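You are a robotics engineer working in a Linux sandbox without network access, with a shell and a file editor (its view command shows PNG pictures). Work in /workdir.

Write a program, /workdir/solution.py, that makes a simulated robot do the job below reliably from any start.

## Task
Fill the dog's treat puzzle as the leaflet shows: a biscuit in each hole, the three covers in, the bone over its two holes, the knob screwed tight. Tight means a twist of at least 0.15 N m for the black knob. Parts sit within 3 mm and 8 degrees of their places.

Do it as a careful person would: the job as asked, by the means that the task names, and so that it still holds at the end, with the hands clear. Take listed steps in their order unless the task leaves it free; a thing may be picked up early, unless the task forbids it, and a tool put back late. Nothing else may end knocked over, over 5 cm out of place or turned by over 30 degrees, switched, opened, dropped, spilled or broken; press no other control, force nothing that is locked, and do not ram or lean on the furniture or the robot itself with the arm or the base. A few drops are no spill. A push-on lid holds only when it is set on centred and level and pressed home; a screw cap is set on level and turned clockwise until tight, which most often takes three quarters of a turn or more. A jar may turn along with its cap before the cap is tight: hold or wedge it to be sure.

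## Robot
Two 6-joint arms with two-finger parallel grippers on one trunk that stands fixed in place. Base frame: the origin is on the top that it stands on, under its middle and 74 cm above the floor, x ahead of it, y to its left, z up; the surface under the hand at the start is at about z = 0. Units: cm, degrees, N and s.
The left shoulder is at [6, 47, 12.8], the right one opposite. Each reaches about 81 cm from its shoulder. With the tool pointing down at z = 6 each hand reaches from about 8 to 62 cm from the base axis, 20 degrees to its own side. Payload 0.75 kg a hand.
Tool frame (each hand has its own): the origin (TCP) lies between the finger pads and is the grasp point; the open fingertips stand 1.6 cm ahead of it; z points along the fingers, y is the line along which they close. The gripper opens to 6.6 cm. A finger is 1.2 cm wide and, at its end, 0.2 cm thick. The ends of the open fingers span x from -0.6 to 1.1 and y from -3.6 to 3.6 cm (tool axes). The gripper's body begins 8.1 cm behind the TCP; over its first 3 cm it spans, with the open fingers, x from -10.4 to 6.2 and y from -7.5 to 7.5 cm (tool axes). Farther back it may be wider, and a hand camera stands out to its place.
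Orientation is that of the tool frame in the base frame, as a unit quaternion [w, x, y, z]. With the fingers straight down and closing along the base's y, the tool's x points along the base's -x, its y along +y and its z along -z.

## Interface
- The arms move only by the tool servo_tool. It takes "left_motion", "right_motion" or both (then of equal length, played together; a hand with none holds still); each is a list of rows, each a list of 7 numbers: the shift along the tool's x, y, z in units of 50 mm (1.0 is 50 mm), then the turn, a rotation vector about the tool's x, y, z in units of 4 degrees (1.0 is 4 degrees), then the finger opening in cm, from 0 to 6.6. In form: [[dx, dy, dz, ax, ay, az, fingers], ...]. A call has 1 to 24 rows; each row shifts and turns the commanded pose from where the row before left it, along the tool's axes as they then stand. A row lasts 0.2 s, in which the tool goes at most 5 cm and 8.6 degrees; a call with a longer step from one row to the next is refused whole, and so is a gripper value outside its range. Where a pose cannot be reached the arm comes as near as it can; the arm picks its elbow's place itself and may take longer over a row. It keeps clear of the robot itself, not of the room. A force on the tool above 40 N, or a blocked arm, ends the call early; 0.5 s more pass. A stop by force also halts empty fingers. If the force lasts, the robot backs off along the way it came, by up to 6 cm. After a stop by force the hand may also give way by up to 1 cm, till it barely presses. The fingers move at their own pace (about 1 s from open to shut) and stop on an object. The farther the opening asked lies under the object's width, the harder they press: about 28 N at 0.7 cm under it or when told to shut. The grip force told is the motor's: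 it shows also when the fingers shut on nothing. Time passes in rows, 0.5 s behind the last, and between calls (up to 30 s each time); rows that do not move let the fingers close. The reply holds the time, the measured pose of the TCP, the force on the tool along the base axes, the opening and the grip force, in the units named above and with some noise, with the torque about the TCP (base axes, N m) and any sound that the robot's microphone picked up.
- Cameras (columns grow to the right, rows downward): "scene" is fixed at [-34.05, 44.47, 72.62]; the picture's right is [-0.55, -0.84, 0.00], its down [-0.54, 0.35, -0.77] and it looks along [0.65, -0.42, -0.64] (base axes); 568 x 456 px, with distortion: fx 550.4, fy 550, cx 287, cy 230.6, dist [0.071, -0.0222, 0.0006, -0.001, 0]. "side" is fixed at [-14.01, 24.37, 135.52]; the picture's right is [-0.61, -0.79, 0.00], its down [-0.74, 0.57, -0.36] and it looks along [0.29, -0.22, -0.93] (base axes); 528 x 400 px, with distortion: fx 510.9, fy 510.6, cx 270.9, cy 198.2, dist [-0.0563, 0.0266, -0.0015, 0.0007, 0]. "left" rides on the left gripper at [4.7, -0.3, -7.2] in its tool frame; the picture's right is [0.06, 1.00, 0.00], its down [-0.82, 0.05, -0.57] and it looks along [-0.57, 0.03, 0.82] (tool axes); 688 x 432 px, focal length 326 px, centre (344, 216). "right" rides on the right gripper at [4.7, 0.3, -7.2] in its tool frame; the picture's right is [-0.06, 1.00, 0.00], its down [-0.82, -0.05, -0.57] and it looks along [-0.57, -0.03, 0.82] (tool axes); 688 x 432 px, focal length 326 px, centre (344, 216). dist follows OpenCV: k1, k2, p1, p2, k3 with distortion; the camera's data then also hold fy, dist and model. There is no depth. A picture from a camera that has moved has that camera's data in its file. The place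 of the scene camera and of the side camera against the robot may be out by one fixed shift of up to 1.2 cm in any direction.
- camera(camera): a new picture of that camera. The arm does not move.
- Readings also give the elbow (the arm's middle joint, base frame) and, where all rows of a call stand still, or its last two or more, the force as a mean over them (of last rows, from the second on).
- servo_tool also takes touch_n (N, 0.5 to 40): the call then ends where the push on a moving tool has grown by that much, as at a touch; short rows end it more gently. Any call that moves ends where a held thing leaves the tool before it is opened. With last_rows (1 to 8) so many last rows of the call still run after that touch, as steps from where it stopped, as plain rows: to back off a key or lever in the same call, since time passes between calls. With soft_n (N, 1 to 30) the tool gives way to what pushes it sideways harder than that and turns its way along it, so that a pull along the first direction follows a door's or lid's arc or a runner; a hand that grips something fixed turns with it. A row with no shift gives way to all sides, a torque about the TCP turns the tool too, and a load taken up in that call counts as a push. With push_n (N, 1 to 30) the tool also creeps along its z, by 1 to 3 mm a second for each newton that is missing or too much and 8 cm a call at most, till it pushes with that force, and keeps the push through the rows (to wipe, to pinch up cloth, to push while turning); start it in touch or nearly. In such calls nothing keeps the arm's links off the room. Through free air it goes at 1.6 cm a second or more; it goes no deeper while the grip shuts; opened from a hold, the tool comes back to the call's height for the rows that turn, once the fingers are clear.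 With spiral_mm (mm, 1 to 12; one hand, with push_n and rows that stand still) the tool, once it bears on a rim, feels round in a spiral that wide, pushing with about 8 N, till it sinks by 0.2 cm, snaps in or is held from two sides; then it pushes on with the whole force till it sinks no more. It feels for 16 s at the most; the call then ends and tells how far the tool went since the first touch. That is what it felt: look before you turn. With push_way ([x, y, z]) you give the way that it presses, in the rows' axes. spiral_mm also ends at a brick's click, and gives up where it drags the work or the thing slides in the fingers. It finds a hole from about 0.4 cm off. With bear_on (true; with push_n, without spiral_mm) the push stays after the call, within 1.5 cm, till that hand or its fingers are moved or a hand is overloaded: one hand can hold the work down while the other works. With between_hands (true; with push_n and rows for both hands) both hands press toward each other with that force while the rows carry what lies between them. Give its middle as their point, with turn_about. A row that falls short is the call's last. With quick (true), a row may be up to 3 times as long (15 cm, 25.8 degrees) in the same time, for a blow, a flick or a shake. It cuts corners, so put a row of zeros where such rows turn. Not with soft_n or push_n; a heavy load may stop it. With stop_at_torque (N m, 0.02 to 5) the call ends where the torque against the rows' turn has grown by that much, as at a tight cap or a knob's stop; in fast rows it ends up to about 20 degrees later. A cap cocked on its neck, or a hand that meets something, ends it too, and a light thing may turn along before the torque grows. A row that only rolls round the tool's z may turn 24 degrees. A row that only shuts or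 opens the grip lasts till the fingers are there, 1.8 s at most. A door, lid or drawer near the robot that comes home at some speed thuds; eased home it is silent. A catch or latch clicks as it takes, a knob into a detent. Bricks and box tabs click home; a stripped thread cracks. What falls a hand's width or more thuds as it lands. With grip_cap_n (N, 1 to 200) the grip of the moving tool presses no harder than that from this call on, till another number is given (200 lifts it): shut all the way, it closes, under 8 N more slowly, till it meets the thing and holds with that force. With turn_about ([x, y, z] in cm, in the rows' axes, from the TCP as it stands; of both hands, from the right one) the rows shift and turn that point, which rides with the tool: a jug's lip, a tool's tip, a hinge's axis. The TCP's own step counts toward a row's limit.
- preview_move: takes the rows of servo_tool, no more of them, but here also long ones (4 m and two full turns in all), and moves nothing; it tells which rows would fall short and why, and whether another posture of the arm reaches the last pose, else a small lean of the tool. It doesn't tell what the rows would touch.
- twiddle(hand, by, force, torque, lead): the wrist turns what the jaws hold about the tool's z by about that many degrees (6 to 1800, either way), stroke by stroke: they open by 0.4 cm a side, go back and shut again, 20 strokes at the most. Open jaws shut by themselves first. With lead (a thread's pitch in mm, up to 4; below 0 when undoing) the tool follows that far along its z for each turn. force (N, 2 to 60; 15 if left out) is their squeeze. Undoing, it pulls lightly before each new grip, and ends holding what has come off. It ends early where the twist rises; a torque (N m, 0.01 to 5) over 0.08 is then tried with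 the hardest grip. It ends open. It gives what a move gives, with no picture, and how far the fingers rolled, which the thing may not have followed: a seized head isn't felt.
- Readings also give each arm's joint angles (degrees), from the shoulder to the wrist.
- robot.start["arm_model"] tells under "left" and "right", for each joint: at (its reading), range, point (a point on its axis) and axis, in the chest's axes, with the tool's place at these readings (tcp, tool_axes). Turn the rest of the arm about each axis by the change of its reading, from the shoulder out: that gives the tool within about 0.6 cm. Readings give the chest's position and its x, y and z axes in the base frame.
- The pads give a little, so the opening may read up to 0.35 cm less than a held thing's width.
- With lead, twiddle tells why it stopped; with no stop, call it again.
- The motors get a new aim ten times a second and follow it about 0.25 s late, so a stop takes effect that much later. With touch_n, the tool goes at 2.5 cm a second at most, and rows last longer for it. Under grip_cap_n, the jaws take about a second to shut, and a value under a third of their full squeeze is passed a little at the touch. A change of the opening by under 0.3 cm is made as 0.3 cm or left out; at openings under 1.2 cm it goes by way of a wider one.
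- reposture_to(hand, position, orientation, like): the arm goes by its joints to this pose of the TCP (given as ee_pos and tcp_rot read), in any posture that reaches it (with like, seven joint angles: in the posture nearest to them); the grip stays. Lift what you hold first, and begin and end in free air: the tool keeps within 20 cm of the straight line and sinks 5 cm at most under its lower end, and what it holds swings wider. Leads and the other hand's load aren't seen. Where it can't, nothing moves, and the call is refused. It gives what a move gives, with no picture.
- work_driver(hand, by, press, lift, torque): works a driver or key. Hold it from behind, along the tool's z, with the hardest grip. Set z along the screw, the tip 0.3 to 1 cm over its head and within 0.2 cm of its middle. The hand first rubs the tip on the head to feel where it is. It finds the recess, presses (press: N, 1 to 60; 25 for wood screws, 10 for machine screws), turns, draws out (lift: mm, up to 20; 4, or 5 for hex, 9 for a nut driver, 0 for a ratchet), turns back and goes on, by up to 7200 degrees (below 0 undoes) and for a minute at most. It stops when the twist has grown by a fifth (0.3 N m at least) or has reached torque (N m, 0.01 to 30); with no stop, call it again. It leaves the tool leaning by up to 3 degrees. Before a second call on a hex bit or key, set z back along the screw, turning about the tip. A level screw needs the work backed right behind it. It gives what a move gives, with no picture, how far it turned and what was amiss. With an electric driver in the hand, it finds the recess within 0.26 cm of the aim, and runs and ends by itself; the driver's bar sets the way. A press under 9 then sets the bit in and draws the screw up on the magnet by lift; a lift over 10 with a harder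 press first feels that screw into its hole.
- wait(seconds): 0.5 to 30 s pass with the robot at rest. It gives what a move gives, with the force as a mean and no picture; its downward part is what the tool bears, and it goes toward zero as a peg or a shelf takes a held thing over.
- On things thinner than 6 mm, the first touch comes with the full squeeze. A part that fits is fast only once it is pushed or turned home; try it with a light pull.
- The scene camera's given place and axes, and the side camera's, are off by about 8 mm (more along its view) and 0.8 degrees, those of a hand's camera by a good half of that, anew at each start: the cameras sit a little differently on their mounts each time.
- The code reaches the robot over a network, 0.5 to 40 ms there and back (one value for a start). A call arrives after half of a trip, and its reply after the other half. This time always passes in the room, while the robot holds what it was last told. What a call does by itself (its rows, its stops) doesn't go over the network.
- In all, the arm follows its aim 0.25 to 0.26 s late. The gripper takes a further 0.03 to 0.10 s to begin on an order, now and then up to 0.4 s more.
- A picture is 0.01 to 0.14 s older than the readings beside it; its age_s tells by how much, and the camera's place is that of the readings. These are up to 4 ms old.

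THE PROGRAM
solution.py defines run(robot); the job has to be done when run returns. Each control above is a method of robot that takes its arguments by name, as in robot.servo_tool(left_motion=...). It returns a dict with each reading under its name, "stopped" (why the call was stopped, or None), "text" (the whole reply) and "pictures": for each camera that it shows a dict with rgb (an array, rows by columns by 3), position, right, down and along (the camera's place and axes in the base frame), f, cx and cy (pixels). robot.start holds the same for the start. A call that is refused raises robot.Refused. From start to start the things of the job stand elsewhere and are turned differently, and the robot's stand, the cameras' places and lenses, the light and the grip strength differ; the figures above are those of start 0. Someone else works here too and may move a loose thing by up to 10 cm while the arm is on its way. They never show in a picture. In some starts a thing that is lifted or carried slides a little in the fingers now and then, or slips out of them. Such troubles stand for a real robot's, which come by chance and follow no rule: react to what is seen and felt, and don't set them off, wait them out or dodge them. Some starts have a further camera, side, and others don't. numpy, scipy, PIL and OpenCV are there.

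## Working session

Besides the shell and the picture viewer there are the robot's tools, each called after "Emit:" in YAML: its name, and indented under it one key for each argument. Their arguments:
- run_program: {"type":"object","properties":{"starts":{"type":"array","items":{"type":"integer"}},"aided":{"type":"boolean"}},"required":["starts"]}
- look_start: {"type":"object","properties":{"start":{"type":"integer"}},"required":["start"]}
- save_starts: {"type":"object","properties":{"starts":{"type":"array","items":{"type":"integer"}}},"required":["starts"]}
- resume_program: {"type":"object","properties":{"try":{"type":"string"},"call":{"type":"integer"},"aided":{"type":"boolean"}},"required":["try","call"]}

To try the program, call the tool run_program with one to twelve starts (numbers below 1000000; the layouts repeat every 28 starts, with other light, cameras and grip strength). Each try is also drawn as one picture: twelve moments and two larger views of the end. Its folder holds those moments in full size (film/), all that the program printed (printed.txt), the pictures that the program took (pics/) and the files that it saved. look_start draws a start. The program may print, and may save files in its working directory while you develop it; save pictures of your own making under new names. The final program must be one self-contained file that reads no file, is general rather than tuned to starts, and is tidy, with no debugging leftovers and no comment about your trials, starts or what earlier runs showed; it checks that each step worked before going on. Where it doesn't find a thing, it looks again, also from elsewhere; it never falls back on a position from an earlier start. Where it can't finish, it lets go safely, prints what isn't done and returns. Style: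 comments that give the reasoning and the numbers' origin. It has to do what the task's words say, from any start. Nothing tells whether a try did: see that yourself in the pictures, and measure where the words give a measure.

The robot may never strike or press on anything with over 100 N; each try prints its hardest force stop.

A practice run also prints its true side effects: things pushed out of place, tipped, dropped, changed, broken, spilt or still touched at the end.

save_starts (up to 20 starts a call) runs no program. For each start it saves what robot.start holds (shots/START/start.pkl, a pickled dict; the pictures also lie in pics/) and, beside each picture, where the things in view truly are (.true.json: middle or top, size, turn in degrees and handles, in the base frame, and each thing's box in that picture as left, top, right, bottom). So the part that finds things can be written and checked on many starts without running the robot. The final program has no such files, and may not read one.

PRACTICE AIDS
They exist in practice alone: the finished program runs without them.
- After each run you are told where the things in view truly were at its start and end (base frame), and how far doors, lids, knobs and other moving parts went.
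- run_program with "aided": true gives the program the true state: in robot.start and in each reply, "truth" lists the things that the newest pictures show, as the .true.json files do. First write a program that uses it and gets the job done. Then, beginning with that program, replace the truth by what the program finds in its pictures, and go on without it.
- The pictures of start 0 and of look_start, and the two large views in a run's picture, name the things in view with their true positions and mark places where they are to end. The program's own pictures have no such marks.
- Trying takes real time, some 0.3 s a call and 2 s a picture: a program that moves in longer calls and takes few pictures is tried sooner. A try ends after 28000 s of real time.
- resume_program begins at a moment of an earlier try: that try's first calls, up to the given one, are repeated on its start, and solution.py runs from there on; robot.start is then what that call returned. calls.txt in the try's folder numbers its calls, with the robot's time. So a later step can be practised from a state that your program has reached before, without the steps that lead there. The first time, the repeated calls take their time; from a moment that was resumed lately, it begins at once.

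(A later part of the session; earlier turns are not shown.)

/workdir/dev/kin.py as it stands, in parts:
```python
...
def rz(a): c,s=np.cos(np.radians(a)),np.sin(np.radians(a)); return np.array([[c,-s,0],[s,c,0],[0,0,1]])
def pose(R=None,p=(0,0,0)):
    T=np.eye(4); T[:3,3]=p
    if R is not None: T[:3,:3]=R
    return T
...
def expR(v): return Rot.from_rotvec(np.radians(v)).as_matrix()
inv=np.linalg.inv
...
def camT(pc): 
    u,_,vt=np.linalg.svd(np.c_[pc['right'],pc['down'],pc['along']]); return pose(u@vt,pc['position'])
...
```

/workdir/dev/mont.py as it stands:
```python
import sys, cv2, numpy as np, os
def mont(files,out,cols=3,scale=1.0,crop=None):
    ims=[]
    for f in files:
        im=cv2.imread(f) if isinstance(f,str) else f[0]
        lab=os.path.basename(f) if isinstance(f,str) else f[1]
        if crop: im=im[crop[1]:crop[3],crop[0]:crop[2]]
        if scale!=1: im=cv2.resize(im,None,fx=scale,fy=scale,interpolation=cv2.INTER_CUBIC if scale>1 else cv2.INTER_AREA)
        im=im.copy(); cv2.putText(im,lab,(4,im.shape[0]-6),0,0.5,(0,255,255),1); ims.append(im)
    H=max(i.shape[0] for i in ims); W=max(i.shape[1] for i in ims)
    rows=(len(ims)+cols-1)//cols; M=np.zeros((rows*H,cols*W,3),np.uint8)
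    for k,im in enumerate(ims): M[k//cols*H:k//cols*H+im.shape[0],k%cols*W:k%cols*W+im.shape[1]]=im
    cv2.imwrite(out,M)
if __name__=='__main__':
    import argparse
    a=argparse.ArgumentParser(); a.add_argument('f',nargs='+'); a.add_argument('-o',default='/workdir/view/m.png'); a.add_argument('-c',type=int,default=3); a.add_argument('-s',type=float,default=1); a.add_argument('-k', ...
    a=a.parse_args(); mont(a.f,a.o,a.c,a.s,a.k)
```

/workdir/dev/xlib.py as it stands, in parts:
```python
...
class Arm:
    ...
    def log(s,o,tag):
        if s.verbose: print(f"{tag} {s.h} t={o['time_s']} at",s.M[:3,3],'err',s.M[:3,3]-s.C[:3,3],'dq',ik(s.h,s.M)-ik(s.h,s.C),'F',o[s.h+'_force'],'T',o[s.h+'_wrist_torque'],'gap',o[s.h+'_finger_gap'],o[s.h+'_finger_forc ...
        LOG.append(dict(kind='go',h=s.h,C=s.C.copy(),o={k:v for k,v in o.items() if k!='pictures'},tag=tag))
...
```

Emit:
run_program:
  starts: [0,1,2,10,13,15]
  aided: true

```text
start 0: the program ran to its end; ended at 122 s after 153 calls; force stops 0; side effects: none; picture: runs/005_start0/film.png
truly, at the start (base frame, cm): treat puzzle board middle [32.6, 2.9, 3.2], turned -102.0 degrees; round dog biscuit middle [52.0, 29.5, 0.8], turned -111.0 degrees; round dog biscuit middle [13.4, 14.2, 0.8], turned -65.0 degrees; round dog biscuit middle [18.0, 32.0, 0.8], turned 168.0 degrees; round dog biscuit middle [44.4, 29.8, 0.8], turned 33.0 degrees; round dog biscuit middle [10.6, 27.5, 0.8], turned -10.0 degrees; round cover middle [43.7, -20.1, 1.7], turned 164.0 degrees; square cover middle [17.7, -19.0, 1.7], turned -106.0 degrees; triangle cover middle [27.4, -31.3, 1.7], turned 42.0 degrees; wooden bone middle [31.6, 25.9, 0.8], turned 176.0 degrees; black knob middle [12.5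, 2.5, 1.1], turned 104.0 degrees; leaflet middle [61.4, -9.7, 13.3], turned -81.0 degrees
truly, at the end (base frame, cm): treat puzzle board middle [32.6, 2.9, 3.2], turned -102.0 degrees; round dog biscuit middle [52.0, 29.5, 0.8], turned -111.0 degrees; round dog biscuit middle [13.4, 14.2, 0.8], turned -65.0 degrees; round dog biscuit middle [18.0, 32.0, 0.8], turned 168.0 degrees; round dog biscuit middle [44.4, 29.8, 0.8], turned 33.0 degrees; round dog biscuit middle [10.6, 27.5, 0.8], turned -10.0 degrees; round cover middle [43.7, -20.1, 1.7], turned 164.0 degrees; square cover middle [17.7, -19.0, 1.7], turned -106.0 degrees; triangle cover middle [27.4, -31.3, 1.7], turned 42.0 degrees; wooden bone middle [31.6, 25.9, 0.8], turned 176.0 degrees; black knob middle [12.5, 2.5, 1.1], turned 104.0 degrees
r [0.45 0.13 0.51] dq [-0.18 -0.18 -0.71 -0.6   0.04 -0.24] F [0.1, 0.9, 2.2] T [0.07, -0.11, 0.11] gap 6.6 0.1 
 right t=106.1 at [27.93 -2.44 12.42] err [-0.44  0.04 -1.28] dq [ 0.54  1.41  0.09 -0.17  0.37  0.49] F [-0.5, 0.1, -3.0] T [-0.07, 0.09, -0.1] gap 6.6 0.0 
hyst-1 right t=107.0 at [29.42 -2.32 13.94] err [-0.36  0.07 -1.26] dq [ 0.41  1.4   0.01 -0.03  0.41  0.59] F [0.2, 1.8, -3.2] T [-0.09, 0.1, -0.13] gap 6.6 0.0 
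 right t=108.0 at [33.41 -2.84 18.64] err [-0.47 -0.22 -1.37] dq [ 0.43  0.57  1.33 -0.3   0.16  0.36] F [0.8, 1.1, -4.4] T [-0.03, 0.12, -0.07] gap 6.6 0.0 
 right t=108.9 at [31.4  -2.45 17.16] err [ 0.23 -0.06  0.41] dq [-0.02 -0.5   0.13 -0.63 -0.42  0.15] F [0.8, 0.0, 2.6] T [0.02, -0.09, 0.09] gap 6.6 0.0 
hyst1 right t=109.8 at [29.97 -2.5  15.66] err [ 0.19 -0.11  0.46] dq [-0.04 -0.29 -0.4  -0.55  0.43  0.11] F [0.1, -2.9, 2.3] T [0.04, -0.08, 0.07] gap 6.6 0.1 
 right t=110.7 at [25.8  -2.72 11.59] err [0.29 0.15 0.7 ] dq [-0.07 -0.45 -0.63 -0.41  0.1  -0.01] F [0.5, 0.0, 2.8] T [0.04, -0.1, 0.08] gap 6.6 0.0 
 right t=111.6 at [27.98 -2.61 12.54] err [-0.39 -0.13 -1.16] dq [ 0.42  1.03  0.47 -0.23  0.27  0.38] F [0.2, 0.0, -3.7] T [-0.03, 0.08, -0.12] gap 6.6 0.2 
hyst-1 right t=112.6 at [29.39 -2.38 14.09] err [-0.39  0.01 -1.11] dq [ 0.44  1.26 -0.07 -0.12  0.68  0.38] F [-0.5, 0.7, -3.6] T [-0.09, 0.1, -0.08] gap 6.6 0.0 
 right t=115.1 at [ 26.08 -29.89  23.95] err [ 0.08  0.11 -0.05] dq [-0.09 -0.06  0.15  0.21 -0.56 -1.  ] F [3.6, 4.6, 2.7] T [0.01, -0.08, 0.09] gap 6.6 0.1 
 right t=116.4 at [ 26.04 -41.83  24.09] err [0.04 0.17 0.09] dq [-0.05 -0.08 -0.12  0.5  -0.17 -0.02] F [4.1, 2.3, 3.3] T [-0.02, -0.06, -0.11] gap 6.6 0.0 
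 right t=117.5 at [ 25.95 -41.83  24.12] err [-0.05  0.17  0.12] dq [ 0.01 -0.24 -0.06  0.5  -0.06 -0.07] F [5.0, 2.6, 3.4] T [0.06, -0.08, -0.09] gap 4.0 0.1 
 right t=118.5 at [ 25.91 -41.85  24.01] err [-0.09  0.15  0.01] dq [-0.05 -0.26  0.16  0.53 -0.15 -0.13] F [4.3, 1.8, 3.5] T [0.03, 0.08, -0.06] gap 2.0 0.1 
 right t=119.4 at [ 25.9  -41.85  24.01] err [-0.1   0.15  0.01] dq [-0.04 -0.28  0.18  0.53 -0.14 -0.12] F [2.6, 3.1, 1.6] T [0.05, -0.04, -0.11] gap 0.99 0.1 
 right t=120.3 at [ 25.9  -41.86  24.  ] err [-0.1   0.14  0.  ] dq [ 0.04 -0.27  0.19  0.42 -0.14 -0.16] F [2.2, 1.7, 1.2] T [0.04, 0.0, -0.11] gap 0.0 21.4 
 right t=121.9 at [ 25.89 -41.87  23.99] err [-0.11  0.13 -0.01] dq [-0.01 -0.22  0.17  0.45 -0.06 -0.32] F [2.3, 2.4, 1.3] T [0.06, -0.02, -0.07] gap 6.6 0.0

start 1: the program ran to its end; ended at 123 s after 153 calls; force stops 0; side effects: none; picture: runs/005_start1/film.png
truly, at the start (base frame, cm): treat puzzle board middle [20.2, 2.6, 3.2], turned -96.0 degrees; round dog biscuit middle [29.5, 30.2, 0.8], turned 17.0 degrees; round dog biscuit middle [28.6, 39.9, 0.8], turned 0.0 degrees; round dog biscuit middle [18.4, 42.2, 0.8], turned 154.0 degrees; round dog biscuit middle [16.8, 28.7, 0.8], turned 98.0 degrees; round dog biscuit middle [32.6, 45.5, 0.8], turned -79.0 degrees; round cover middle [42.8, -15.6, 1.7], turned -157.0 degrees; square cover middle [27.7, -22.0, 1.7], turned 19.0 degrees; triangle cover middle [21.7, -34.0, 1.7], turned -177.0 degrees; wooden bone middle [57.6, 33.1, 0.8], turned 169.0 degrees; black knob middle [37.0, 9.3, 1.1], turned 130.0 degrees; leaflet middle [61.3, -0.2, 13.3], turned -96.0 degrees
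truly, at the end (base frame, cm): treat puzzle board middle [20.2, 2.6, 3.2], turned -96.0 degrees; round dog biscuit middle [29.5, 30.2, 0.8], turned 17.0 degrees; round dog biscuit middle [28.6, 39.9, 0.8], turned 0.0 degrees; round dog biscuit middle [18.4, 42.2, 0.8], turned 154.0 degrees; round dog biscuit middle [16.8, 28.7, 0.8], turned 98.0 degrees; round dog biscuit middle [32.6, 45.5, 0.8], turned -79.0 degrees; round cover middle [42.8, -15.6, 1.7], turned -157.0 degrees; square cover middle [27.7, -22.0, 1.7], turned 19.0 degrees; triangle cover middle [21.7, -34.0, 1.7], turned -177.0 degrees; wooden bone middle [57.6, 33.1, 0.8], turned 169.0 degrees; black knob middle [37.0, 9.3, 1.1], turned 130.0 degrees
] dq [-0.2  -0.42 -0.33 -0.76 -0.33 -0.01] F [1.2, 0.3, 2.1] T [0.07, -0.06, 0.13] gap 6.61 0.0 
 right t=106.6 at [17.05 -3.9  12.76] err [-0.22 -0.29 -1.04] dq [ 0.36  0.86  0.66 -0.43  0.07  0.5 ] F [-0.1, 0.5, -4.3] T [-0.14, 0.08, -0.11] gap 6.61 0.0 
hyst-1 right t=107.5 at [18.29 -3.37 14.17] err [-0.26 -0.2  -1.03] dq [ 0.44  0.86  0.61 -0.46  0.05  0.65] F [-0.9, 1.8, -4.0] T [0.04, 0.05, -0.09] gap 6.61 0.0 
 right t=108.5 at [22.08 -2.64 18.68] err [-0.3  -0.34 -1.06] dq [ 0.33  0.33  1.27 -0.32 -0.08  0.63] F [-1.1, 0.5, -3.2] T [-0.07, 0.13, -0.09] gap 6.61 0.2 
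 right t=109.5 at [20.16 -2.88 17.24] err [ 0.33 -0.08  0.58] dq [-0.11 -0.81  0.21 -0.78 -0.48  0.12] F [1.4, -1.7, 2.3] T [0.09, -0.11, 0.07] gap 6.61 0.0 
hyst1 right t=110.5 at [18.99 -3.23 15.77] err [ 0.44 -0.06  0.57] dq [-0.24 -0.57 -0.2  -0.78  0.   -0.16] F [1.7, 0.5, 3.1] T [-0.02, -0.06, 0.12] gap 6.61 0.0 
 right t=111.5 at [15.22 -4.59 11.71] err [0.5  0.13 0.53] dq [-0.16 -0.61 -0.17 -1.01 -0.42  0.03] F [0.5, 0.9, 2.1] T [0.09, -0.04, 0.1] gap 6.61 0.0 
 right t=112.4 at [17.11 -4.03 12.82] err [-0.16 -0.42 -0.98] dq [ 0.27  0.57  0.97 -0.51 -0.04  0.5 ] F [-0.9, 0.9, -3.8] T [-0.06, 0.09, -0.08] gap 6.61 0.1 
hyst-1 right t=113.4 at [18.37 -3.38 14.23] err [-0.18 -0.21 -0.97] dq [ 0.32  0.85  0.5  -0.42  0.16  0.19] F [-0.4, -0.4, -4.7] T [0.12, 0.02, -0.15] gap 6.61 0.0 
 right t=116.2 at [ 26.02 -29.76  23.99] err [ 0.02  0.24 -0.01] dq [ 0.34  0.    0.02  0.04 -0.51 -0.12] F [3.5, 3.6, 3.3] T [0.0, -0.1, 0.06] gap 6.61 0.0 
 right t=117.5 at [ 26.09 -41.93  23.9 ] err [ 0.09  0.07 -0.1 ] dq [-0.46 -0.07  0.24  0.61 -0.56 -0.2 ] F [5.4, 2.7, 2.8] T [-0.01, -0.1, -0.06] gap 6.61 0.0 
 right t=118.7 at [ 25.98 -41.98  23.91] err [-0.02  0.02 -0.09] dq [-0.85 -0.35  0.42  0.95 -0.53 -0.68] F [4.1, 3.4, 3.4] T [-0.07, 0.08, -0.11] gap 4.0 0.2 
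 right t=119.7 at [ 25.94 -41.99  23.9 ] err [-0.06  0.01 -0.1 ] dq [-0.88 -0.36  0.44  0.98 -0.43 -0.71] F [0.8, 0.9, 1.2] T [0.07, -0.1, -0.08] gap 2.0 0.1 
 right t=120.7 at [ 25.95 -41.99  23.91] err [-0.05  0.01 -0.09] dq [-0.86 -0.41  0.46  0.95 -0.51 -0.69] F [4.6, 1.5, 4.5] T [0.02, 0.13, -0.06] gap 1.01 0.1 
 right t=121.7 at [ 25.95 -42.    23.91] err [-0.05  0.   -0.09] dq [-0.86 -0.49  0.52  0.93 -0.59 -0.69] F [4.9, 2.6, 4.0] T [0.0, 0.09, -0.06] gap 0.0 25.8 
 right t=123.2 at [ 25.95 -42.    23.9 ] err [-0.05  0.   -0.1 ] dq [-0.89 -0.42  0.49  0.95 -0.52 -0.72] F [2.2, 1.9, 3.4] T [-0.02, 0.11, -0.06] gap 6.61 0.1

start 2: the program ran to its end; ended at 125 s after 153 calls; force stops 0; side effects: none; picture: runs/005_start2/film.png
truly, at the start (base frame, cm): treat puzzle board middle [30.1, -4.7, 3.2], turned -92.0 degrees; round dog biscuit middle [28.8, 23.9, 0.8], turned -12.0 degrees; round dog biscuit middle [48.7, 8.1, 0.8], turned 5.0 degrees; round dog biscuit middle [38.1, 30.3, 0.8], turned -153.0 degrees; round dog biscuit middle [40.9, 24.5, 0.8], turned 82.0 degrees; round dog biscuit middle [30.2, 30.9, 0.8], turned 111.0 degrees; round cover middle [44.6, -28.8, 1.7], turned 179.0 degrees; square cover middle [29.4, -39.4, 1.7], turned 56.0 degrees; triangle cover middle [6.2, -18.1, 1.7], turned -61.0 degrees; wooden bone middle [16.0, 24.9, 0.8], turned -47.0 degrees; black knob middle [22.6, -27.0, 1.1], turned -138.0 degrees; leaflet middle [64.0, -5.6, 13.3], turned -86.0 degrees
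truly, at the end (base frame, cm): treat puzzle board middle [30.1, -4.7, 3.2], turned -92.0 degrees; round dog biscuit middle [28.8, 23.9, 0.8], turned -12.0 degrees; round dog biscuit middle [48.7, 8.1, 0.8], turned 5.0 degrees; round dog biscuit middle [38.1, 30.3, 0.8], turned -153.0 degrees; round dog biscuit middle [40.9, 24.5, 0.8], turned 82.0 degrees; round dog biscuit middle [30.2, 30.9, 0.8], turned 111.0 degrees; round cover middle [44.6, -28.8, 1.7], turned 179.0 degrees; square cover middle [29.4, -39.4, 1.7], turned 56.0 degrees; triangle cover middle [6.2, -18.1, 1.7], turned -61.0 degrees; wooden bone middle [16.0, 24.9, 0.8], turned -47.0 degrees; black knob middle [22.6, -27.0, 1.1], turned -138.0 degrees
2] err [0.51 0.08 0.48] dq [-0.2  -0.46 -0.32 -0.85 -0.37  0.18] F [2.0, 1.3, 2.4] T [0.11, -0.15, 0.11] gap 6.6 0.0 
 right t=108.6 at [ 25.55 -10.29  12.85] err [-0.27 -0.2  -1.  ] dq [ 0.4   1.    0.49 -0.46  0.21  0.59] F [-0.5, 0.2, -4.2] T [-0.02, 0.15, -0.09] gap 6.6 0.0 
hyst-1 right t=109.5 at [26.82 -9.94 14.3 ] err [-0.31 -0.03 -0.9 ] dq [ 0.51  1.01  0.23 -0.37  0.3   0.52] F [-0.7, -1.1, -4.0] T [0.11, 0.0, -0.1] gap 6.6 0.0 
 right t=110.4 at [ 30.53 -10.    18.54] err [-0.42 -0.16 -1.04] dq [ 0.48  0.6   0.9  -0.35  0.22  0.49] F [-0.7, -0.6, -5.8] T [-0.05, 0.12, -0.11] gap 6.6 0.0 
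 right t=111.3 at [28.74 -9.87 17.29] err [ 0.32 -0.06  0.69] dq [-0.17 -0.49 -0.56 -0.54  0.28 -0.  ] F [1.3, 1.6, 2.9] T [0.01, -0.1, 0.08] gap 6.6 0.0 
hyst1 right t=112.2 at [27.44 -9.88 15.66] err [0.31 0.03 0.46] dq [-0.08 -0.5  -0.09 -0.62 -0.48 -0.  ] F [1.2, 1.3, 2.6] T [0.05, -0.1, 0.11] gap 6.6 0.0 
 right t=113.2 at [ 23.46 -10.41  11.86] err [0.29 0.23 0.52] dq [ 0.15 -0.35 -0.54 -0.8  -0.16  0.26] F [2.0, 0.2, 3.3] T [0.05, -0.12, 0.08] gap 6.6 0.0 
 right t=114.2 at [ 25.56 -10.27  12.89] err [-0.26 -0.18 -0.96] dq [ 0.44  1.06  0.33 -0.57  0.38  0.57] F [0.1, 0.2, -3.5] T [-0.07, 0.1, -0.09] gap 6.6 0.0 
hyst-1 right t=115.1 at [ 26.82 -10.06  14.18] err [-0.31 -0.15 -1.02] dq [ 0.37  1.    0.47 -0.23  0.28  0.5 ] F [-0.5, -0.1, -3.9] T [-0.09, 0.06, -0.11] gap 6.6 0.0 
 right t=117.4 at [ 26.23 -29.73  24.13] err [0.23 0.27 0.13] dq [ 0.22  0.44 -0.64 -0.13 -0.14 -0.58] F [4.0, 4.9, 3.7] T [0.03, -0.1, 0.09] gap 6.6 0.1 
 right t=118.7 at [ 26.13 -41.66  24.12] err [0.13 0.34 0.12] dq [ 0.58  0.14 -0.32  0.25 -0.23  0.49] F [5.2, 2.5, 3.0] T [-0.02, -0.1, -0.1] gap 6.6 0.1 
 right t=119.9 at [ 26.07 -41.69  24.06] err [0.07 0.31 0.06] dq [ 0.55  0.01 -0.12  0.25 -0.31  0.33] F [4.9, 3.4, 4.4] T [-0.01, 0.1, -0.09] gap 4.0 0.1 
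 right t=121.2 at [ 26.06 -41.7   24.05] err [0.06 0.3  0.05] dq [ 0.53 -0.02 -0.08  0.25 -0.32  0.31] F [4.6, 1.4, 2.7] T [0.01, -0.05, 0.07] gap 2.0 0.0 
 right t=122.1 at [ 26.05 -41.7   24.04] err [0.05 0.3  0.04] dq [ 0.53 -0.04 -0.05  0.25 -0.33  0.32] F [3.7, 0.8, 2.8] T [-0.02, -0.06, 0.07] gap 1.0 0.0 
 right t=123.0 at [ 26.04 -41.71  24.03] err [0.04 0.29 0.03] dq [ 0.51 -0.06 -0.01  0.25 -0.34  0.3 ] F [3.5, 2.0, 2.0] T [0.02, -0.05, 0.07] gap 0.0 25.1 
 right t=125.0 at [ 26.03 -41.71  24.04] err [0.03 0.29 0.04] dq [ 0.49 -0.01 -0.07  0.28 -0.23  0.28] F [-2.2, -0.2, -1.3] T [0.05, -0.07, -0.01] gap 6.6 0.0

start 10: the program ran to its end; ended at 127 s after 153 calls; force stops 0; side effects: none; picture: runs/005_start10/film.png
truly, at the start (base frame, cm): treat puzzle board middle [24.6, -1.4, 3.2], turned 31.0 degrees; round dog biscuit middle [9.5, 30.1, 0.8], turned -3.0 degrees; round dog biscuit middle [20.0, 35.8, 0.8], turned -121.0 degrees; round dog biscuit middle [40.6, 35.0, 0.8], turned -18.0 degrees; round dog biscuit middle [28.4, 20.4, 0.8], turned 27.0 degrees; round dog biscuit middle [15.0, 29.0, 0.8], turned -24.0 degrees; round cover middle [45.0, -26.3, 1.7], turned -165.0 degrees; square cover middle [11.8, -24.7, 1.7], turned -17.0 degrees; triangle cover middle [32.2, -28.1, 1.7], turned 77.0 degrees; wooden bone middle [51.0, 26.3, 0.8], turned -68.0 degrees; black knob middle [38.4, -35.4, 1.1], turned 23.0 degrees; leaflet middle [61.4, -14.3, 13.3], turned -89.0 degrees
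truly, at the end (base frame, cm): treat puzzle board middle [24.6, -1.4, 3.2], turned 31.0 degrees; round dog biscuit middle [9.5, 30.1, 0.8], turned -3.0 degrees; round dog biscuit middle [20.0, 35.8, 0.8], turned -121.0 degrees; round dog biscuit middle [40.6, 35.0, 0.8], turned -18.0 degrees; round dog biscuit middle [28.4, 20.4, 0.8], turned 27.0 degrees; round dog biscuit middle [15.0, 29.0, 0.8], turned -24.0 degrees; round cover middle [45.0, -26.3, 1.7], turned -165.0 degrees; square cover middle [11.8, -24.7, 1.7], turned -17.0 degrees; triangle cover middle [32.2, -28.1, 1.7], turned 77.0 degrees; wooden bone middle [51.0, 26.3, 0.8], turned -68.0 degrees; black knob middle [38.4, -35.4, 1.1], turned 23.0 degrees
46] dq [ 0.12 -0.94  0.4  -0.97 -0.49  0.35] F [0.6, -0.2, 3.0] T [0.04, -0.09, 0.17] gap 6.59 0.1 
 right t=109.5 at [20.62 -7.68 12.98] err [-0.43 -0.39 -0.86] dq [ 0.49  0.48  0.93 -0.31  0.2   0.69] F [-0.5, 0.8, -3.5] T [-0.08, 0.08, -0.09] gap 6.59 0.1 
hyst-1 right t=110.5 at [21.84 -7.35 14.33] err [-0.49 -0.39 -0.87] dq [ 0.6   0.29  1.15 -0.42  0.08  0.52] F [-0.3, 1.1, -3.8] T [-0.01, 0.06, -0.13] gap 6.59 0.1 
 right t=111.5 at [25.93 -6.79 18.63] err [-0.2  -0.38 -0.98] dq [ 0.16  0.45  0.97 -0.33  0.3   0.38] F [0.4, 1.5, -3.6] T [-0.06, 0.16, -0.12] gap 6.59 0.0 
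 right t=112.4 at [23.88 -6.75 17.2 ] err [ 0.27 -0.05  0.58] dq [-0.18 -0.61 -0.17 -0.41 -0.07 -0.52] F [0.6, 0.1, 3.2] T [0.01, -0.11, 0.09] gap 6.59 0.1 
hyst1 right t=113.3 at [22.61 -7.03 15.69] err [ 0.28 -0.07  0.49] dq [-0.19 -0.59 -0.06 -0.44 -0.1  -0.13] F [0.1, 0.5, 3.0] T [0.0, -0.05, 0.14] gap 6.59 0.0 
 right t=114.3 at [18.99 -8.11 11.79] err [0.52 0.06 0.48] dq [-0.42 -0.51 -0.23 -0.51 -0.28 -0.58] F [0.2, -0.3, 2.1] T [0.05, -0.07, 0.1] gap 6.59 0.0 
 right t=115.4 at [20.93 -7.74 13.05] err [-0.12 -0.45 -0.79] dq [ 0.05  0.54  0.7  -0.27  0.36  0.5 ] F [-0.7, 1.0, -3.3] T [-0.02, 0.12, -0.13] gap 6.59 0.0 
hyst-1 right t=116.3 at [22.12 -7.23 14.38] err [-0.21 -0.27 -0.82] dq [ 0.34  0.7   0.48 -0.49  0.39  0.38] F [-0.2, 1.8, -4.4] T [-0.04, 0.12, -0.12] gap 6.59 0.0 
 right t=118.9 at [ 26.   -29.89  23.99] err [ 0.    0.11 -0.01] dq [ 0.09 -0.13  0.13  0.12 -0.4  -0.7 ] F [4.6, 3.8, 2.8] T [0.01, -0.08, 0.11] gap 6.59 0.0 
 right t=120.4 at [ 25.88 -42.    24.05] err [-0.12  0.    0.05] dq [-0.63 -0.49  0.25  0.73 -0.16 -0.69] F [5.7, 1.9, 2.4] T [0.01, -0.06, -0.06] gap 6.59 0.1 
 right t=121.6 at [ 25.84 -42.01  24.06] err [-0.16 -0.01  0.06] dq [-0.63 -0.57  0.28  0.73 -0.12 -0.69] F [3.8, 3.4, 2.4] T [0.03, -0.06, -0.11] gap 4.0 0.0 
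 right t=122.9 at [ 25.82 -42.02  24.04] err [-0.18 -0.02  0.04] dq [-0.64 -0.62  0.35  0.73 -0.14 -0.71] F [4.0, 1.5, 2.3] T [0.02, -0.06, -0.06] gap 2.0 0.0 
 right t=123.9 at [ 25.82 -42.03  24.04] err [-0.18 -0.03  0.04] dq [-0.67 -0.62  0.35  0.73 -0.14 -0.73] F [2.6, 0.9, 1.5] T [0.03, 0.0, 0.0] gap 1.0 0.0 
 right t=124.9 at [ 25.81 -42.03  24.03] err [-0.19 -0.03  0.03] dq [-0.66 -0.64  0.39  0.73 -0.15 -0.73] F [3.6, 1.2, 2.0] T [0.0, -0.04, -0.01] gap 0.0 24.5 
 right t=126.5 at [ 25.8  -42.03  24.02] err [-0.2  -0.03  0.02] dq [-0.66 -0.66  0.42  0.73 -0.16 -0.72] F [2.7, 1.5, 2.2] T [0.02, -0.01, 0.01] gap 6.59 0.1

start 13: the program ran to its end; ended at 130 s after 153 calls; force stops 0; side effects: none; picture: runs/005_start13/film.png
truly, at the start (base frame, cm): treat puzzle board middle [25.3, -4.1, 3.2], turned -177.0 degrees; round dog biscuit middle [7.7, 26.3, 0.8], turned 157.0 degrees; round dog biscuit middle [40.6, 23.8, 0.8], turned 131.0 degrees; round dog biscuit middle [19.6, 24.5, 0.8], turned -153.0 degrees; round dog biscuit middle [37.7, 13.2, 0.8], turned -49.0 degrees; round dog biscuit middle [43.4, 14.2, 0.8], turned -39.0 degrees; round cover middle [40.8, -46.9, 1.7], turned 134.0 degrees; square cover middle [32.2, -21.4, 1.7], turned 70.0 degrees; triangle cover middle [28.5, -34.4, 1.7], turned -50.0 degrees; wooden bone middle [30.8, 31.5, 0.8], turned -178.0 degrees; black knob middle [13.2, -27.7, 1.1], turned 159.0 degrees; leaflet middle [58.4, -11.5, 13.3], turned -83.0 degrees
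truly, at the end (base frame, cm): treat puzzle board middle [25.3, -4.1, 3.2], turned -177.0 degrees; round dog biscuit middle [7.7, 26.3, 0.8], turned 157.0 degrees; round dog biscuit middle [40.6, 23.8, 0.8], turned 131.0 degrees; round dog biscuit middle [19.6, 24.5, 0.8], turned -153.0 degrees; round dog biscuit middle [37.7, 13.2, 0.8], turned -49.0 degrees; round dog biscuit middle [43.4, 14.2, 0.8], turned -39.0 degrees; round cover middle [40.8, -46.9, 1.7], turned 134.0 degrees; square cover middle [32.2, -21.4, 1.7], turned 70.0 degrees; triangle cover middle [28.5, -34.4, 1.7], turned -50.0 degrees; wooden bone middle [30.8, 31.5, 0.8], turned -178.0 degrees; black knob middle [13.2, -27.7, 1.1], turned 159.0 degrees
12  0.05 -0.63 -1.02  0.23 -0.28] F [0.6, 0.4, 2.9] T [0.06, -0.06, 0.12] gap 6.59 0.0 
 right t=113.0 at [ 21.4  -10.17  12.86] err [-0.17 -0.28 -1.02] dq [ 0.21  1.08  0.48 -0.3   0.28  0.43] F [-1.1, 0.7, -4.1] T [-0.07, 0.13, -0.16] gap 6.59 0.1 
hyst-1 right t=114.0 at [22.65 -9.76 14.22] err [-0.19 -0.19 -0.98] dq [ 0.26  1.11  0.3  -0.29  0.42  0.29] F [-1.5, 0.2, -4.7] T [-0.02, 0.11, -0.11] gap 6.59 0.0 
 right t=115.0 at [26.33 -9.12 18.38] err [-0.23 -0.05 -1.11] dq [ 0.43  1.19  0.27 -0.45  0.52  0.49] F [-0.1, 0.7, -3.5] T [-0.06, 0.08, -0.07] gap 6.59 0.0 
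 right t=115.9 at [24.54 -9.31 16.88] err [0.45 0.02 0.31] dq [-0.32  0.04 -0.58 -0.52  0.15 -0.64] F [1.3, 0.7, 2.1] T [0.02, -0.08, 0.12] gap 6.59 0.0 
hyst1 right t=116.8 at [23.29 -9.52 15.36] err [0.45 0.05 0.16] dq [-0.18  0.18 -0.5  -0.81  0.03  0.04] F [1.5, -0.2, 3.0] T [-0.17, -0.02, 0.13] gap 6.59 0.0 
 right t=117.8 at [ 19.44 -10.53  11.72] err [0.4  0.2  0.28] dq [ 0.02 -0.   -0.58 -0.97 -0.08  0.16] F [1.2, 0.6, 1.9] T [0.06, -0.12, 0.1] gap 6.59 0.0 
 right t=118.8 at [ 21.33 -10.12  12.93] err [-0.24 -0.23 -0.95] dq [ 0.45  1.    0.45 -0.56  0.27  0.51] F [-0.5, 1.0, -3.7] T [-0.01, 0.09, -0.14] gap 6.59 0.1 
hyst-1 right t=119.7 at [22.61 -9.75 14.13] err [-0.23 -0.18 -1.07] dq [ 0.44  1.07  0.54 -0.57  0.09  0.63] F [-0.5, 0.1, -3.4] T [-0.06, 0.12, -0.1] gap 6.59 0.1 
 right t=122.3 at [ 26.04 -29.62  23.91] err [ 0.04  0.38 -0.09] dq [ 0.69  0.51 -0.28 -0.16 -0.25 -0.34] F [5.2, 3.9, 2.6] T [-0.01, -0.12, 0.08] gap 6.59 0.1 
 right t=123.7 at [ 26.15 -41.8   23.9 ] err [ 0.15  0.2  -0.1 ] dq [ 0.3   0.1   0.12  0.14 -0.61  0.43] F [4.5, 2.6, 3.3] T [-0.02, -0.12, -0.1] gap 6.59 0.0 
 right t=124.8 at [ 26.08 -41.87  23.85] err [ 0.08  0.13 -0.15] dq [ 0.05 -0.09  0.35  0.25 -0.68  0.07] F [3.6, 0.9, 2.6] T [0.03, -0.05, -0.06] gap 3.99 0.1 
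 right t=126.0 at [ 26.06 -41.87  23.84] err [ 0.06  0.13 -0.16] dq [ 0.04 -0.05  0.34  0.28 -0.6   0.06] F [3.3, 1.7, 2.5] T [0.01, -0.05, -0.06] gap 1.99 0.1 
 right t=127.0 at [ 26.06 -41.88  23.83] err [ 0.06  0.12 -0.17] dq [ 0.12 -0.04  0.35  0.17 -0.59  0.13] F [4.4, 2.6, 2.2] T [0.04, -0.1, -0.1] gap 1.01 0.0 
 right t=128.0 at [ 26.05 -41.88  23.82] err [ 0.05  0.12 -0.18] dq [ 0.13 -0.06  0.39  0.17 -0.6   0.14] F [2.6, 2.5, 1.5] T [0.04, -0.06, -0.11] gap 0.0 20.4 
 right t=129.6 at [ 25.94 -41.92  23.83] err [-0.06  0.08 -0.17] dq [ 0.01 -0.06  0.37  0.25 -0.25  0.03] F [2.0, 1.0, 0.0] T [0.05, -0.12, 0.01] gap 6.59 0.1

start 15: the program ran to its end; ended at 122 s after 153 calls; force stops 0; side effects: none; picture: runs/005_start15/film.png
truly, at the start (base frame, cm): treat puzzle board middle [23.3, 6.0, 3.2], turned -174.0 degrees; round dog biscuit middle [18.0, 23.1, 0.8], turned -31.0 degrees; round dog biscuit middle [18.3, 42.2, 0.8], turned -2.0 degrees; round dog biscuit middle [14.4, 36.7, 0.8], turned -82.0 degrees; round dog biscuit middle [34.7, 44.4, 0.8], turned 33.0 degrees; round dog biscuit middle [43.6, 27.7, 0.8], turned 66.0 degrees; round cover middle [46.2, -29.1, 1.7], turned 26.0 degrees; square cover middle [34.2, -30.7, 1.7], turned 39.0 degrees; triangle cover middle [33.1, -15.5, 1.7], turned 138.0 degrees; wooden bone middle [36.3, 26.8, 0.8], turned -86.0 degrees; black knob middle [18.3, -27.3, 1.1], turned 50.0 degrees; leaflet middle [63.3, 6.5, 13.3], turned -84.0 degrees
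truly, at the end (base frame, cm): treat puzzle board middle [23.3, 6.0, 3.2], turned -174.0 degrees; round dog biscuit middle [18.0, 23.1, 0.8], turned -31.0 degrees; round dog biscuit middle [18.3, 42.2, 0.8], turned -2.0 degrees; round dog biscuit middle [14.4, 36.7, 0.8], turned -82.0 degrees; round dog biscuit middle [34.7, 44.4, 0.8], turned 33.0 degrees; round dog biscuit middle [43.6, 27.7, 0.8], turned 66.0 degrees; round cover middle [46.2, -29.1, 1.7], turned 26.0 degrees; square cover middle [34.2, -30.7, 1.7], turned 39.0 degrees; triangle cover middle [33.1, -15.5, 1.7], turned 138.0 degrees; wooden bone middle [36.3, 26.8, 0.8], turned -86.0 degrees; black knob middle [18.3, -27.3, 1.1], turned 50.0 degrees
 [0.39 0.05 0.69] dq [-0.37 -0.62 -0.34 -0.18  0.07 -0.6 ] F [1.2, 1.1, 2.4] T [0.04, -0.09, 0.11] gap 6.6 0.0 
 right t=105.0 at [19.82 -0.38 12.64] err [-0.25 -0.34 -1.08] dq [ 0.25  0.92  0.5  -0.22  0.53  0.42] F [0.7, 0.4, -4.3] T [0.0, 0.07, -0.13] gap 6.6 0.0 
hyst-1 right t=106.0 at [21.41  0.02 14.19] err [-0.03 -0.28 -1.01] dq [-0.05  0.89  0.37 -0.05  0.43 -0.24] F [0.3, -0.3, -3.3] T [-0.01, 0.08, -0.05] gap 6.6 0.0 
 right t=107.0 at [25.21  0.56 18.64] err [-0.28 -0.27 -1.33] dq [ 0.14  0.58  1.3   0.11 -0.11  0.09] F [-0.7, 0.8, -4.7] T [-0.06, 0.14, -0.07] gap 6.6 0.0 
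 right t=107.9 at [23.06  0.54 17.4 ] err [ 0.26 -0.02  0.66] dq [-0.07 -0.59 -0.22 -0.57 -0.09 -0.22] F [-0.5, 0.2, 2.8] T [0.02, -0.16, 0.12] gap 6.6 0.0 
hyst1 right t=108.8 at [21.7   0.33 15.78] err [0.26 0.03 0.58] dq [-0.07 -0.55 -0.14 -0.54 -0.24 -0.3 ] F [0.8, 0.5, 2.6] T [0.08, -0.07, 0.11] gap 6.6 0.1 
 right t=109.8 at [17.79 -0.74 11.54] err [0.43 0.21 0.61] dq [-0.26 -0.33 -0.64 -0.43 -0.03 -0.28] F [1.4, 0.7, 2.2] T [0.08, -0.1, 0.14] gap 6.6 0.1 
 right t=110.8 at [19.93 -0.2  12.67] err [-0.14 -0.16 -1.05] dq [ 0.21  1.15  0.09 -0.26  0.46  0.29] F [0.6, 2.5, -3.4] T [-0.08, 0.04, -0.13] gap 6.6 0.1 
hyst-1 right t=112.0 at [21.35  0.22 14.2 ] err [-0.09 -0.08 -1.  ] dq [ 0.16  1.11  0.03 -0.25  0.37  0.26] F [0.6, 5.3, -1.8] T [-0.11, 0.04, -0.1] gap 6.6 0.1 
 right t=114.8 at [ 26.06 -29.9   23.91] err [ 0.06  0.1  -0.09] dq [-0.17  0.12  0.07  0.34 -0.32 -0.74] F [4.6, 4.2, 3.1] T [0.01, -0.08, 0.09] gap 6.6 0.1 
 right t=116.2 at [ 26.21 -41.92  23.99] err [ 0.21  0.08 -0.01] dq [-0.54  0.24 -0.15  0.64 -0.37 -0.27] F [3.5, 1.8, 3.7] T [-0.06, -0.1, -0.09] gap 6.6 0.0 
 right t=117.3 at [ 26.07 -41.95  23.97] err [ 0.07  0.05 -0.03] dq [-0.85  0.23 -0.09  0.97 -0.01 -0.56] F [1.4, 1.2, 1.1] T [-0.05, -0.11, -0.1] gap 4.0 0.1 
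 right t=118.2 at [ 26.02 -41.98  23.99] err [ 0.02  0.02 -0.01] dq [-1.06 -0.06  0.07  1.14 -0.16 -0.76] F [5.8, 2.6, 4.4] T [-0.11, 0.03, -0.13] gap 2.0 0.1 
 right t=119.4 at [ 26.02 -41.98  23.95] err [ 0.02  0.02 -0.05] dq [-1.07 -0.06  0.15  1.14 -0.23 -1.1 ] F [0.9, 1.0, 1.4] T [0.04, -0.02, -0.02] gap 1.0 0.0 
 right t=120.6 at [ 26.01 -41.98  23.95] err [ 0.01  0.02 -0.05] dq [-1.06 -0.08  0.16  1.14 -0.22 -1.1 ] F [1.8, 0.5, 1.3] T [0.04, -0.04, -0.03] gap 0.0 19.5 
 right t=122.1 at [ 26.01 -41.98  23.94] err [ 0.01  0.02 -0.06] dq [-1.06 -0.08  0.18  1.14 -0.24 -1.1 ] F [1.4, 1.0, 0.8] T [0.02, -0.01, -0.06] gap 6.6 0.0
```

```bash
cd /workdir
python3 - <<'E'
import sys,pickle,cv2; sys.path.insert(0,'dev')
from kin import *
from mont import mont
ims=[]
for s,k in ((1,None),):
    L=pickle.load(open(f'runs/005_start{s}/log.pkl','rb'))
    P=[e for e in L if e['kind']=='pic' and e['tag']=='board']
    for i,e in enumerate(P[:20]): ims.append((e['o']['pictures'][e['h']]['rgb'][:,:,::-1],str(i)))
mont(ims,'view/m1.png',4,0.5)
E
```

```text
(no output)
```

View /workdir/view/m1.png

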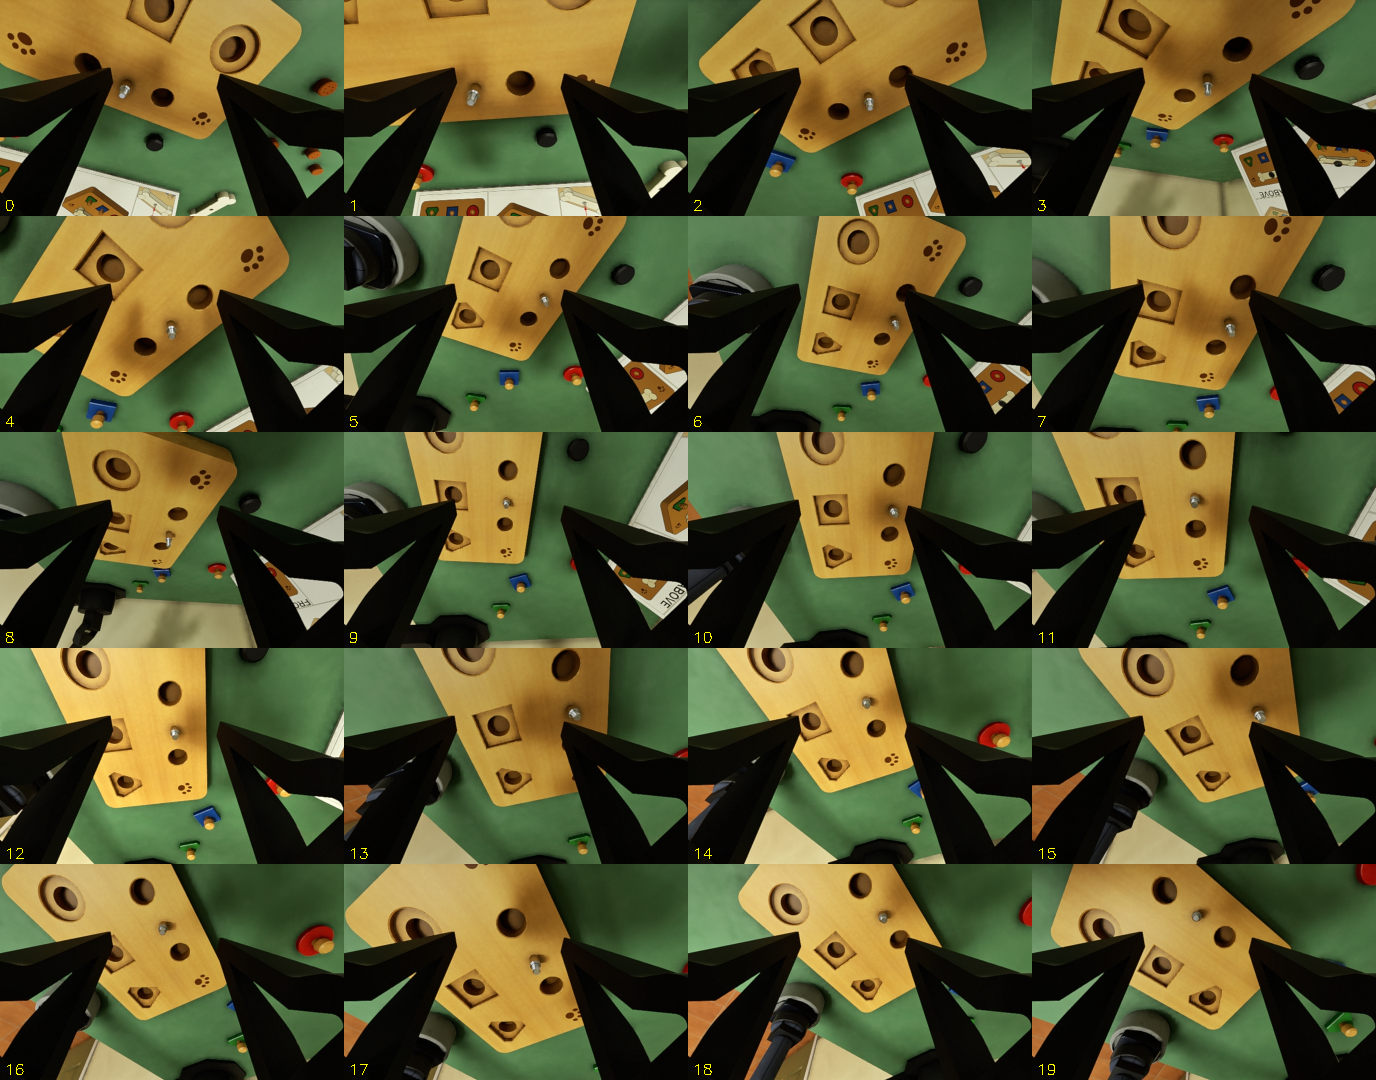

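```bash
cd /workdir; cat > dev/geo0.py <<'E'
import sys,pickle,cv2; sys.path.insert(0,'/workdir/dev')
from kin import *
from scipy.ndimage import map_coordinates
from scipy.optimize import least_squares
F=326.4; C0=np.array([343.5,215.5])
def proj(T,P):
    Q=P@T[:3,:3].T+T[:3,3]; return Q[:,:2]/Q[:,2:]*F+C0
def rect(im,T,z,box,res):
    x,y=np.meshgrid(np.arange(box[0],box[1],res),np.arange(box[3],box[2],-res))
    uv=proj(T,np.c_[x.ravel(),y.ravel(),np.full(x.size,z)]).astype(np.float32)
    return cv2.remap(im,uv[:,0].reshape(x.shape),uv[:,1].reshape(x.shape),cv2.INTER_CUBIC)
def upd(T,v): return T@pose(expR(v[3:6]),v[:3])
E
python3 - <<'E'
import sys; sys.path.insert(0,'dev')
from geo0 import *
im=cv2.imread('runs/004_start0/pics/004_left.png')
import json
pc=json.load(open('runs/004_start0/pics/004_left.json'))
T=inv(camT(pc))@pose(rz(-102),[32.6,2.9,3.2])
# points on the four sides of the top face
g=im.astype(float); w=(g[...,2]-g[...,1])/(g.sum(2)+30)
side=[]
for y in (50,80,110,140): side.append((0,14.5,150+np.argmax(w[y,150:]>0.03)-.5,y))
for y in (145,155,165): side.append((0,-14.5,560-np.argmax(w[y,560:400:-1]>0.03)+.5,y))
for y in (225,240,250): side.append((0,-14.5,475-np.argmax(w[y,475:400:-1]>0.03)+.5,y))
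for x in (230,280,330,380,410): side.append((1,9.5,x,272-np.argmax(w[272:200:-1,x]>0.03)+.5))
for x in (220,300,380,460):
    c=cv2.GaussianBlur(g[...,2],(0,0),1)[:,x]; y0=int(20+(x-175)*0.274); d=np.diff(c); y=y0-5+np.argmax(d[y0-5:y0+10])+.5; side.append((1,-9.5,x,y))
side=np.array(side)
def res(v):
    Ti=inv(upd(T,v)); r=np.c_[(side[:,2:]-C0)/F,np.ones(len(side))]@Ti[:3,:3].T; P=Ti[:3,3]-r*(Ti[2,3]/r[:,2:]); return P[np.arange(len(P)),side[:,0].astype(int)]-side[:,1]
s=least_squares(res,np.zeros(6)); print(s.x,s.fun)
R=rect(im,upd(T,s.x),0,(-15,15,-10,10),0.025)
for x in range(-15,16): cv2.line(R,(int((x+15)*40),0),(int((x+15)*40),800),(255,0,0) if x%5==0 else (160,160,160),1)
for y in range(-10,11): cv2.line(R,(0,int((10-y)*40)),(1200,int((10-y)*40)),(255,0,0) if y%5==0 else (160,160,160),1)
cv2.imwrite('view/m1.png',R)
E
```

```text
[-0.07 -1.23  0.03 -2.26  1.47  3.07] [-0.11 -0.07  0.06  0.2   0.07  0.16  0.17 -0.14 -1.01  0.69  0.12  0.   -0.11 -0.08 -0.13 -0.17 -0.04  0.1   0.32]
```

View /workdir/view/m1.png

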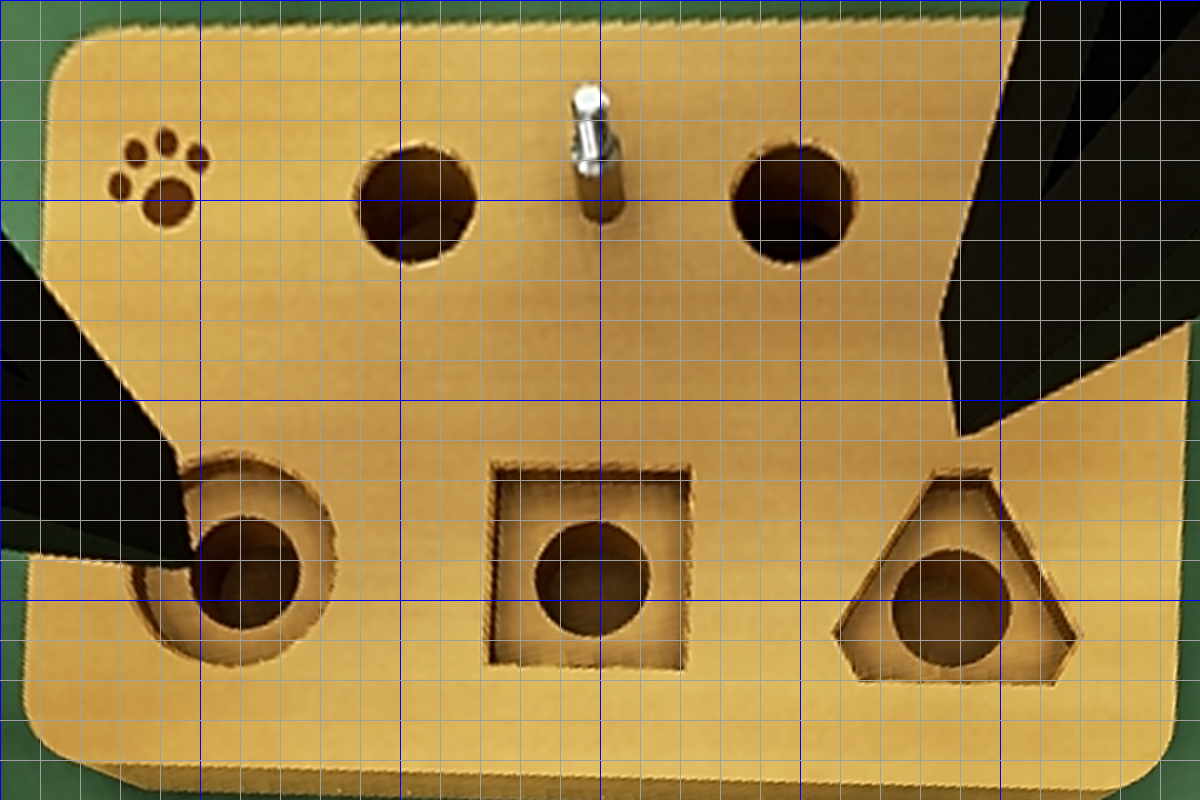

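```bash
cd /workdir; python3 - <<'E'
import sys,pickle,cv2; sys.path.insert(0,'dev')
from kin import *
from mont import mont
ims=[]
L=pickle.load(open(f'runs/005_start1/log.pkl','rb'))
P=[e for e in L if e['kind']=='pic' and e['tag']=='fingers' and e['h']=='left']
for i in (4,0,1,3):
    e=P[i]; im=e['o']['pictures'][e['h']]['rgb'][:,:,::-1]; im=(255*(im/255.)**0.5).astype(np.uint8)
    ims.append((im,str(e['last']['left_finger_gap'])))
mont(ims,'view/m1.png',2,1.2)
E
```

```text
(no output)
```

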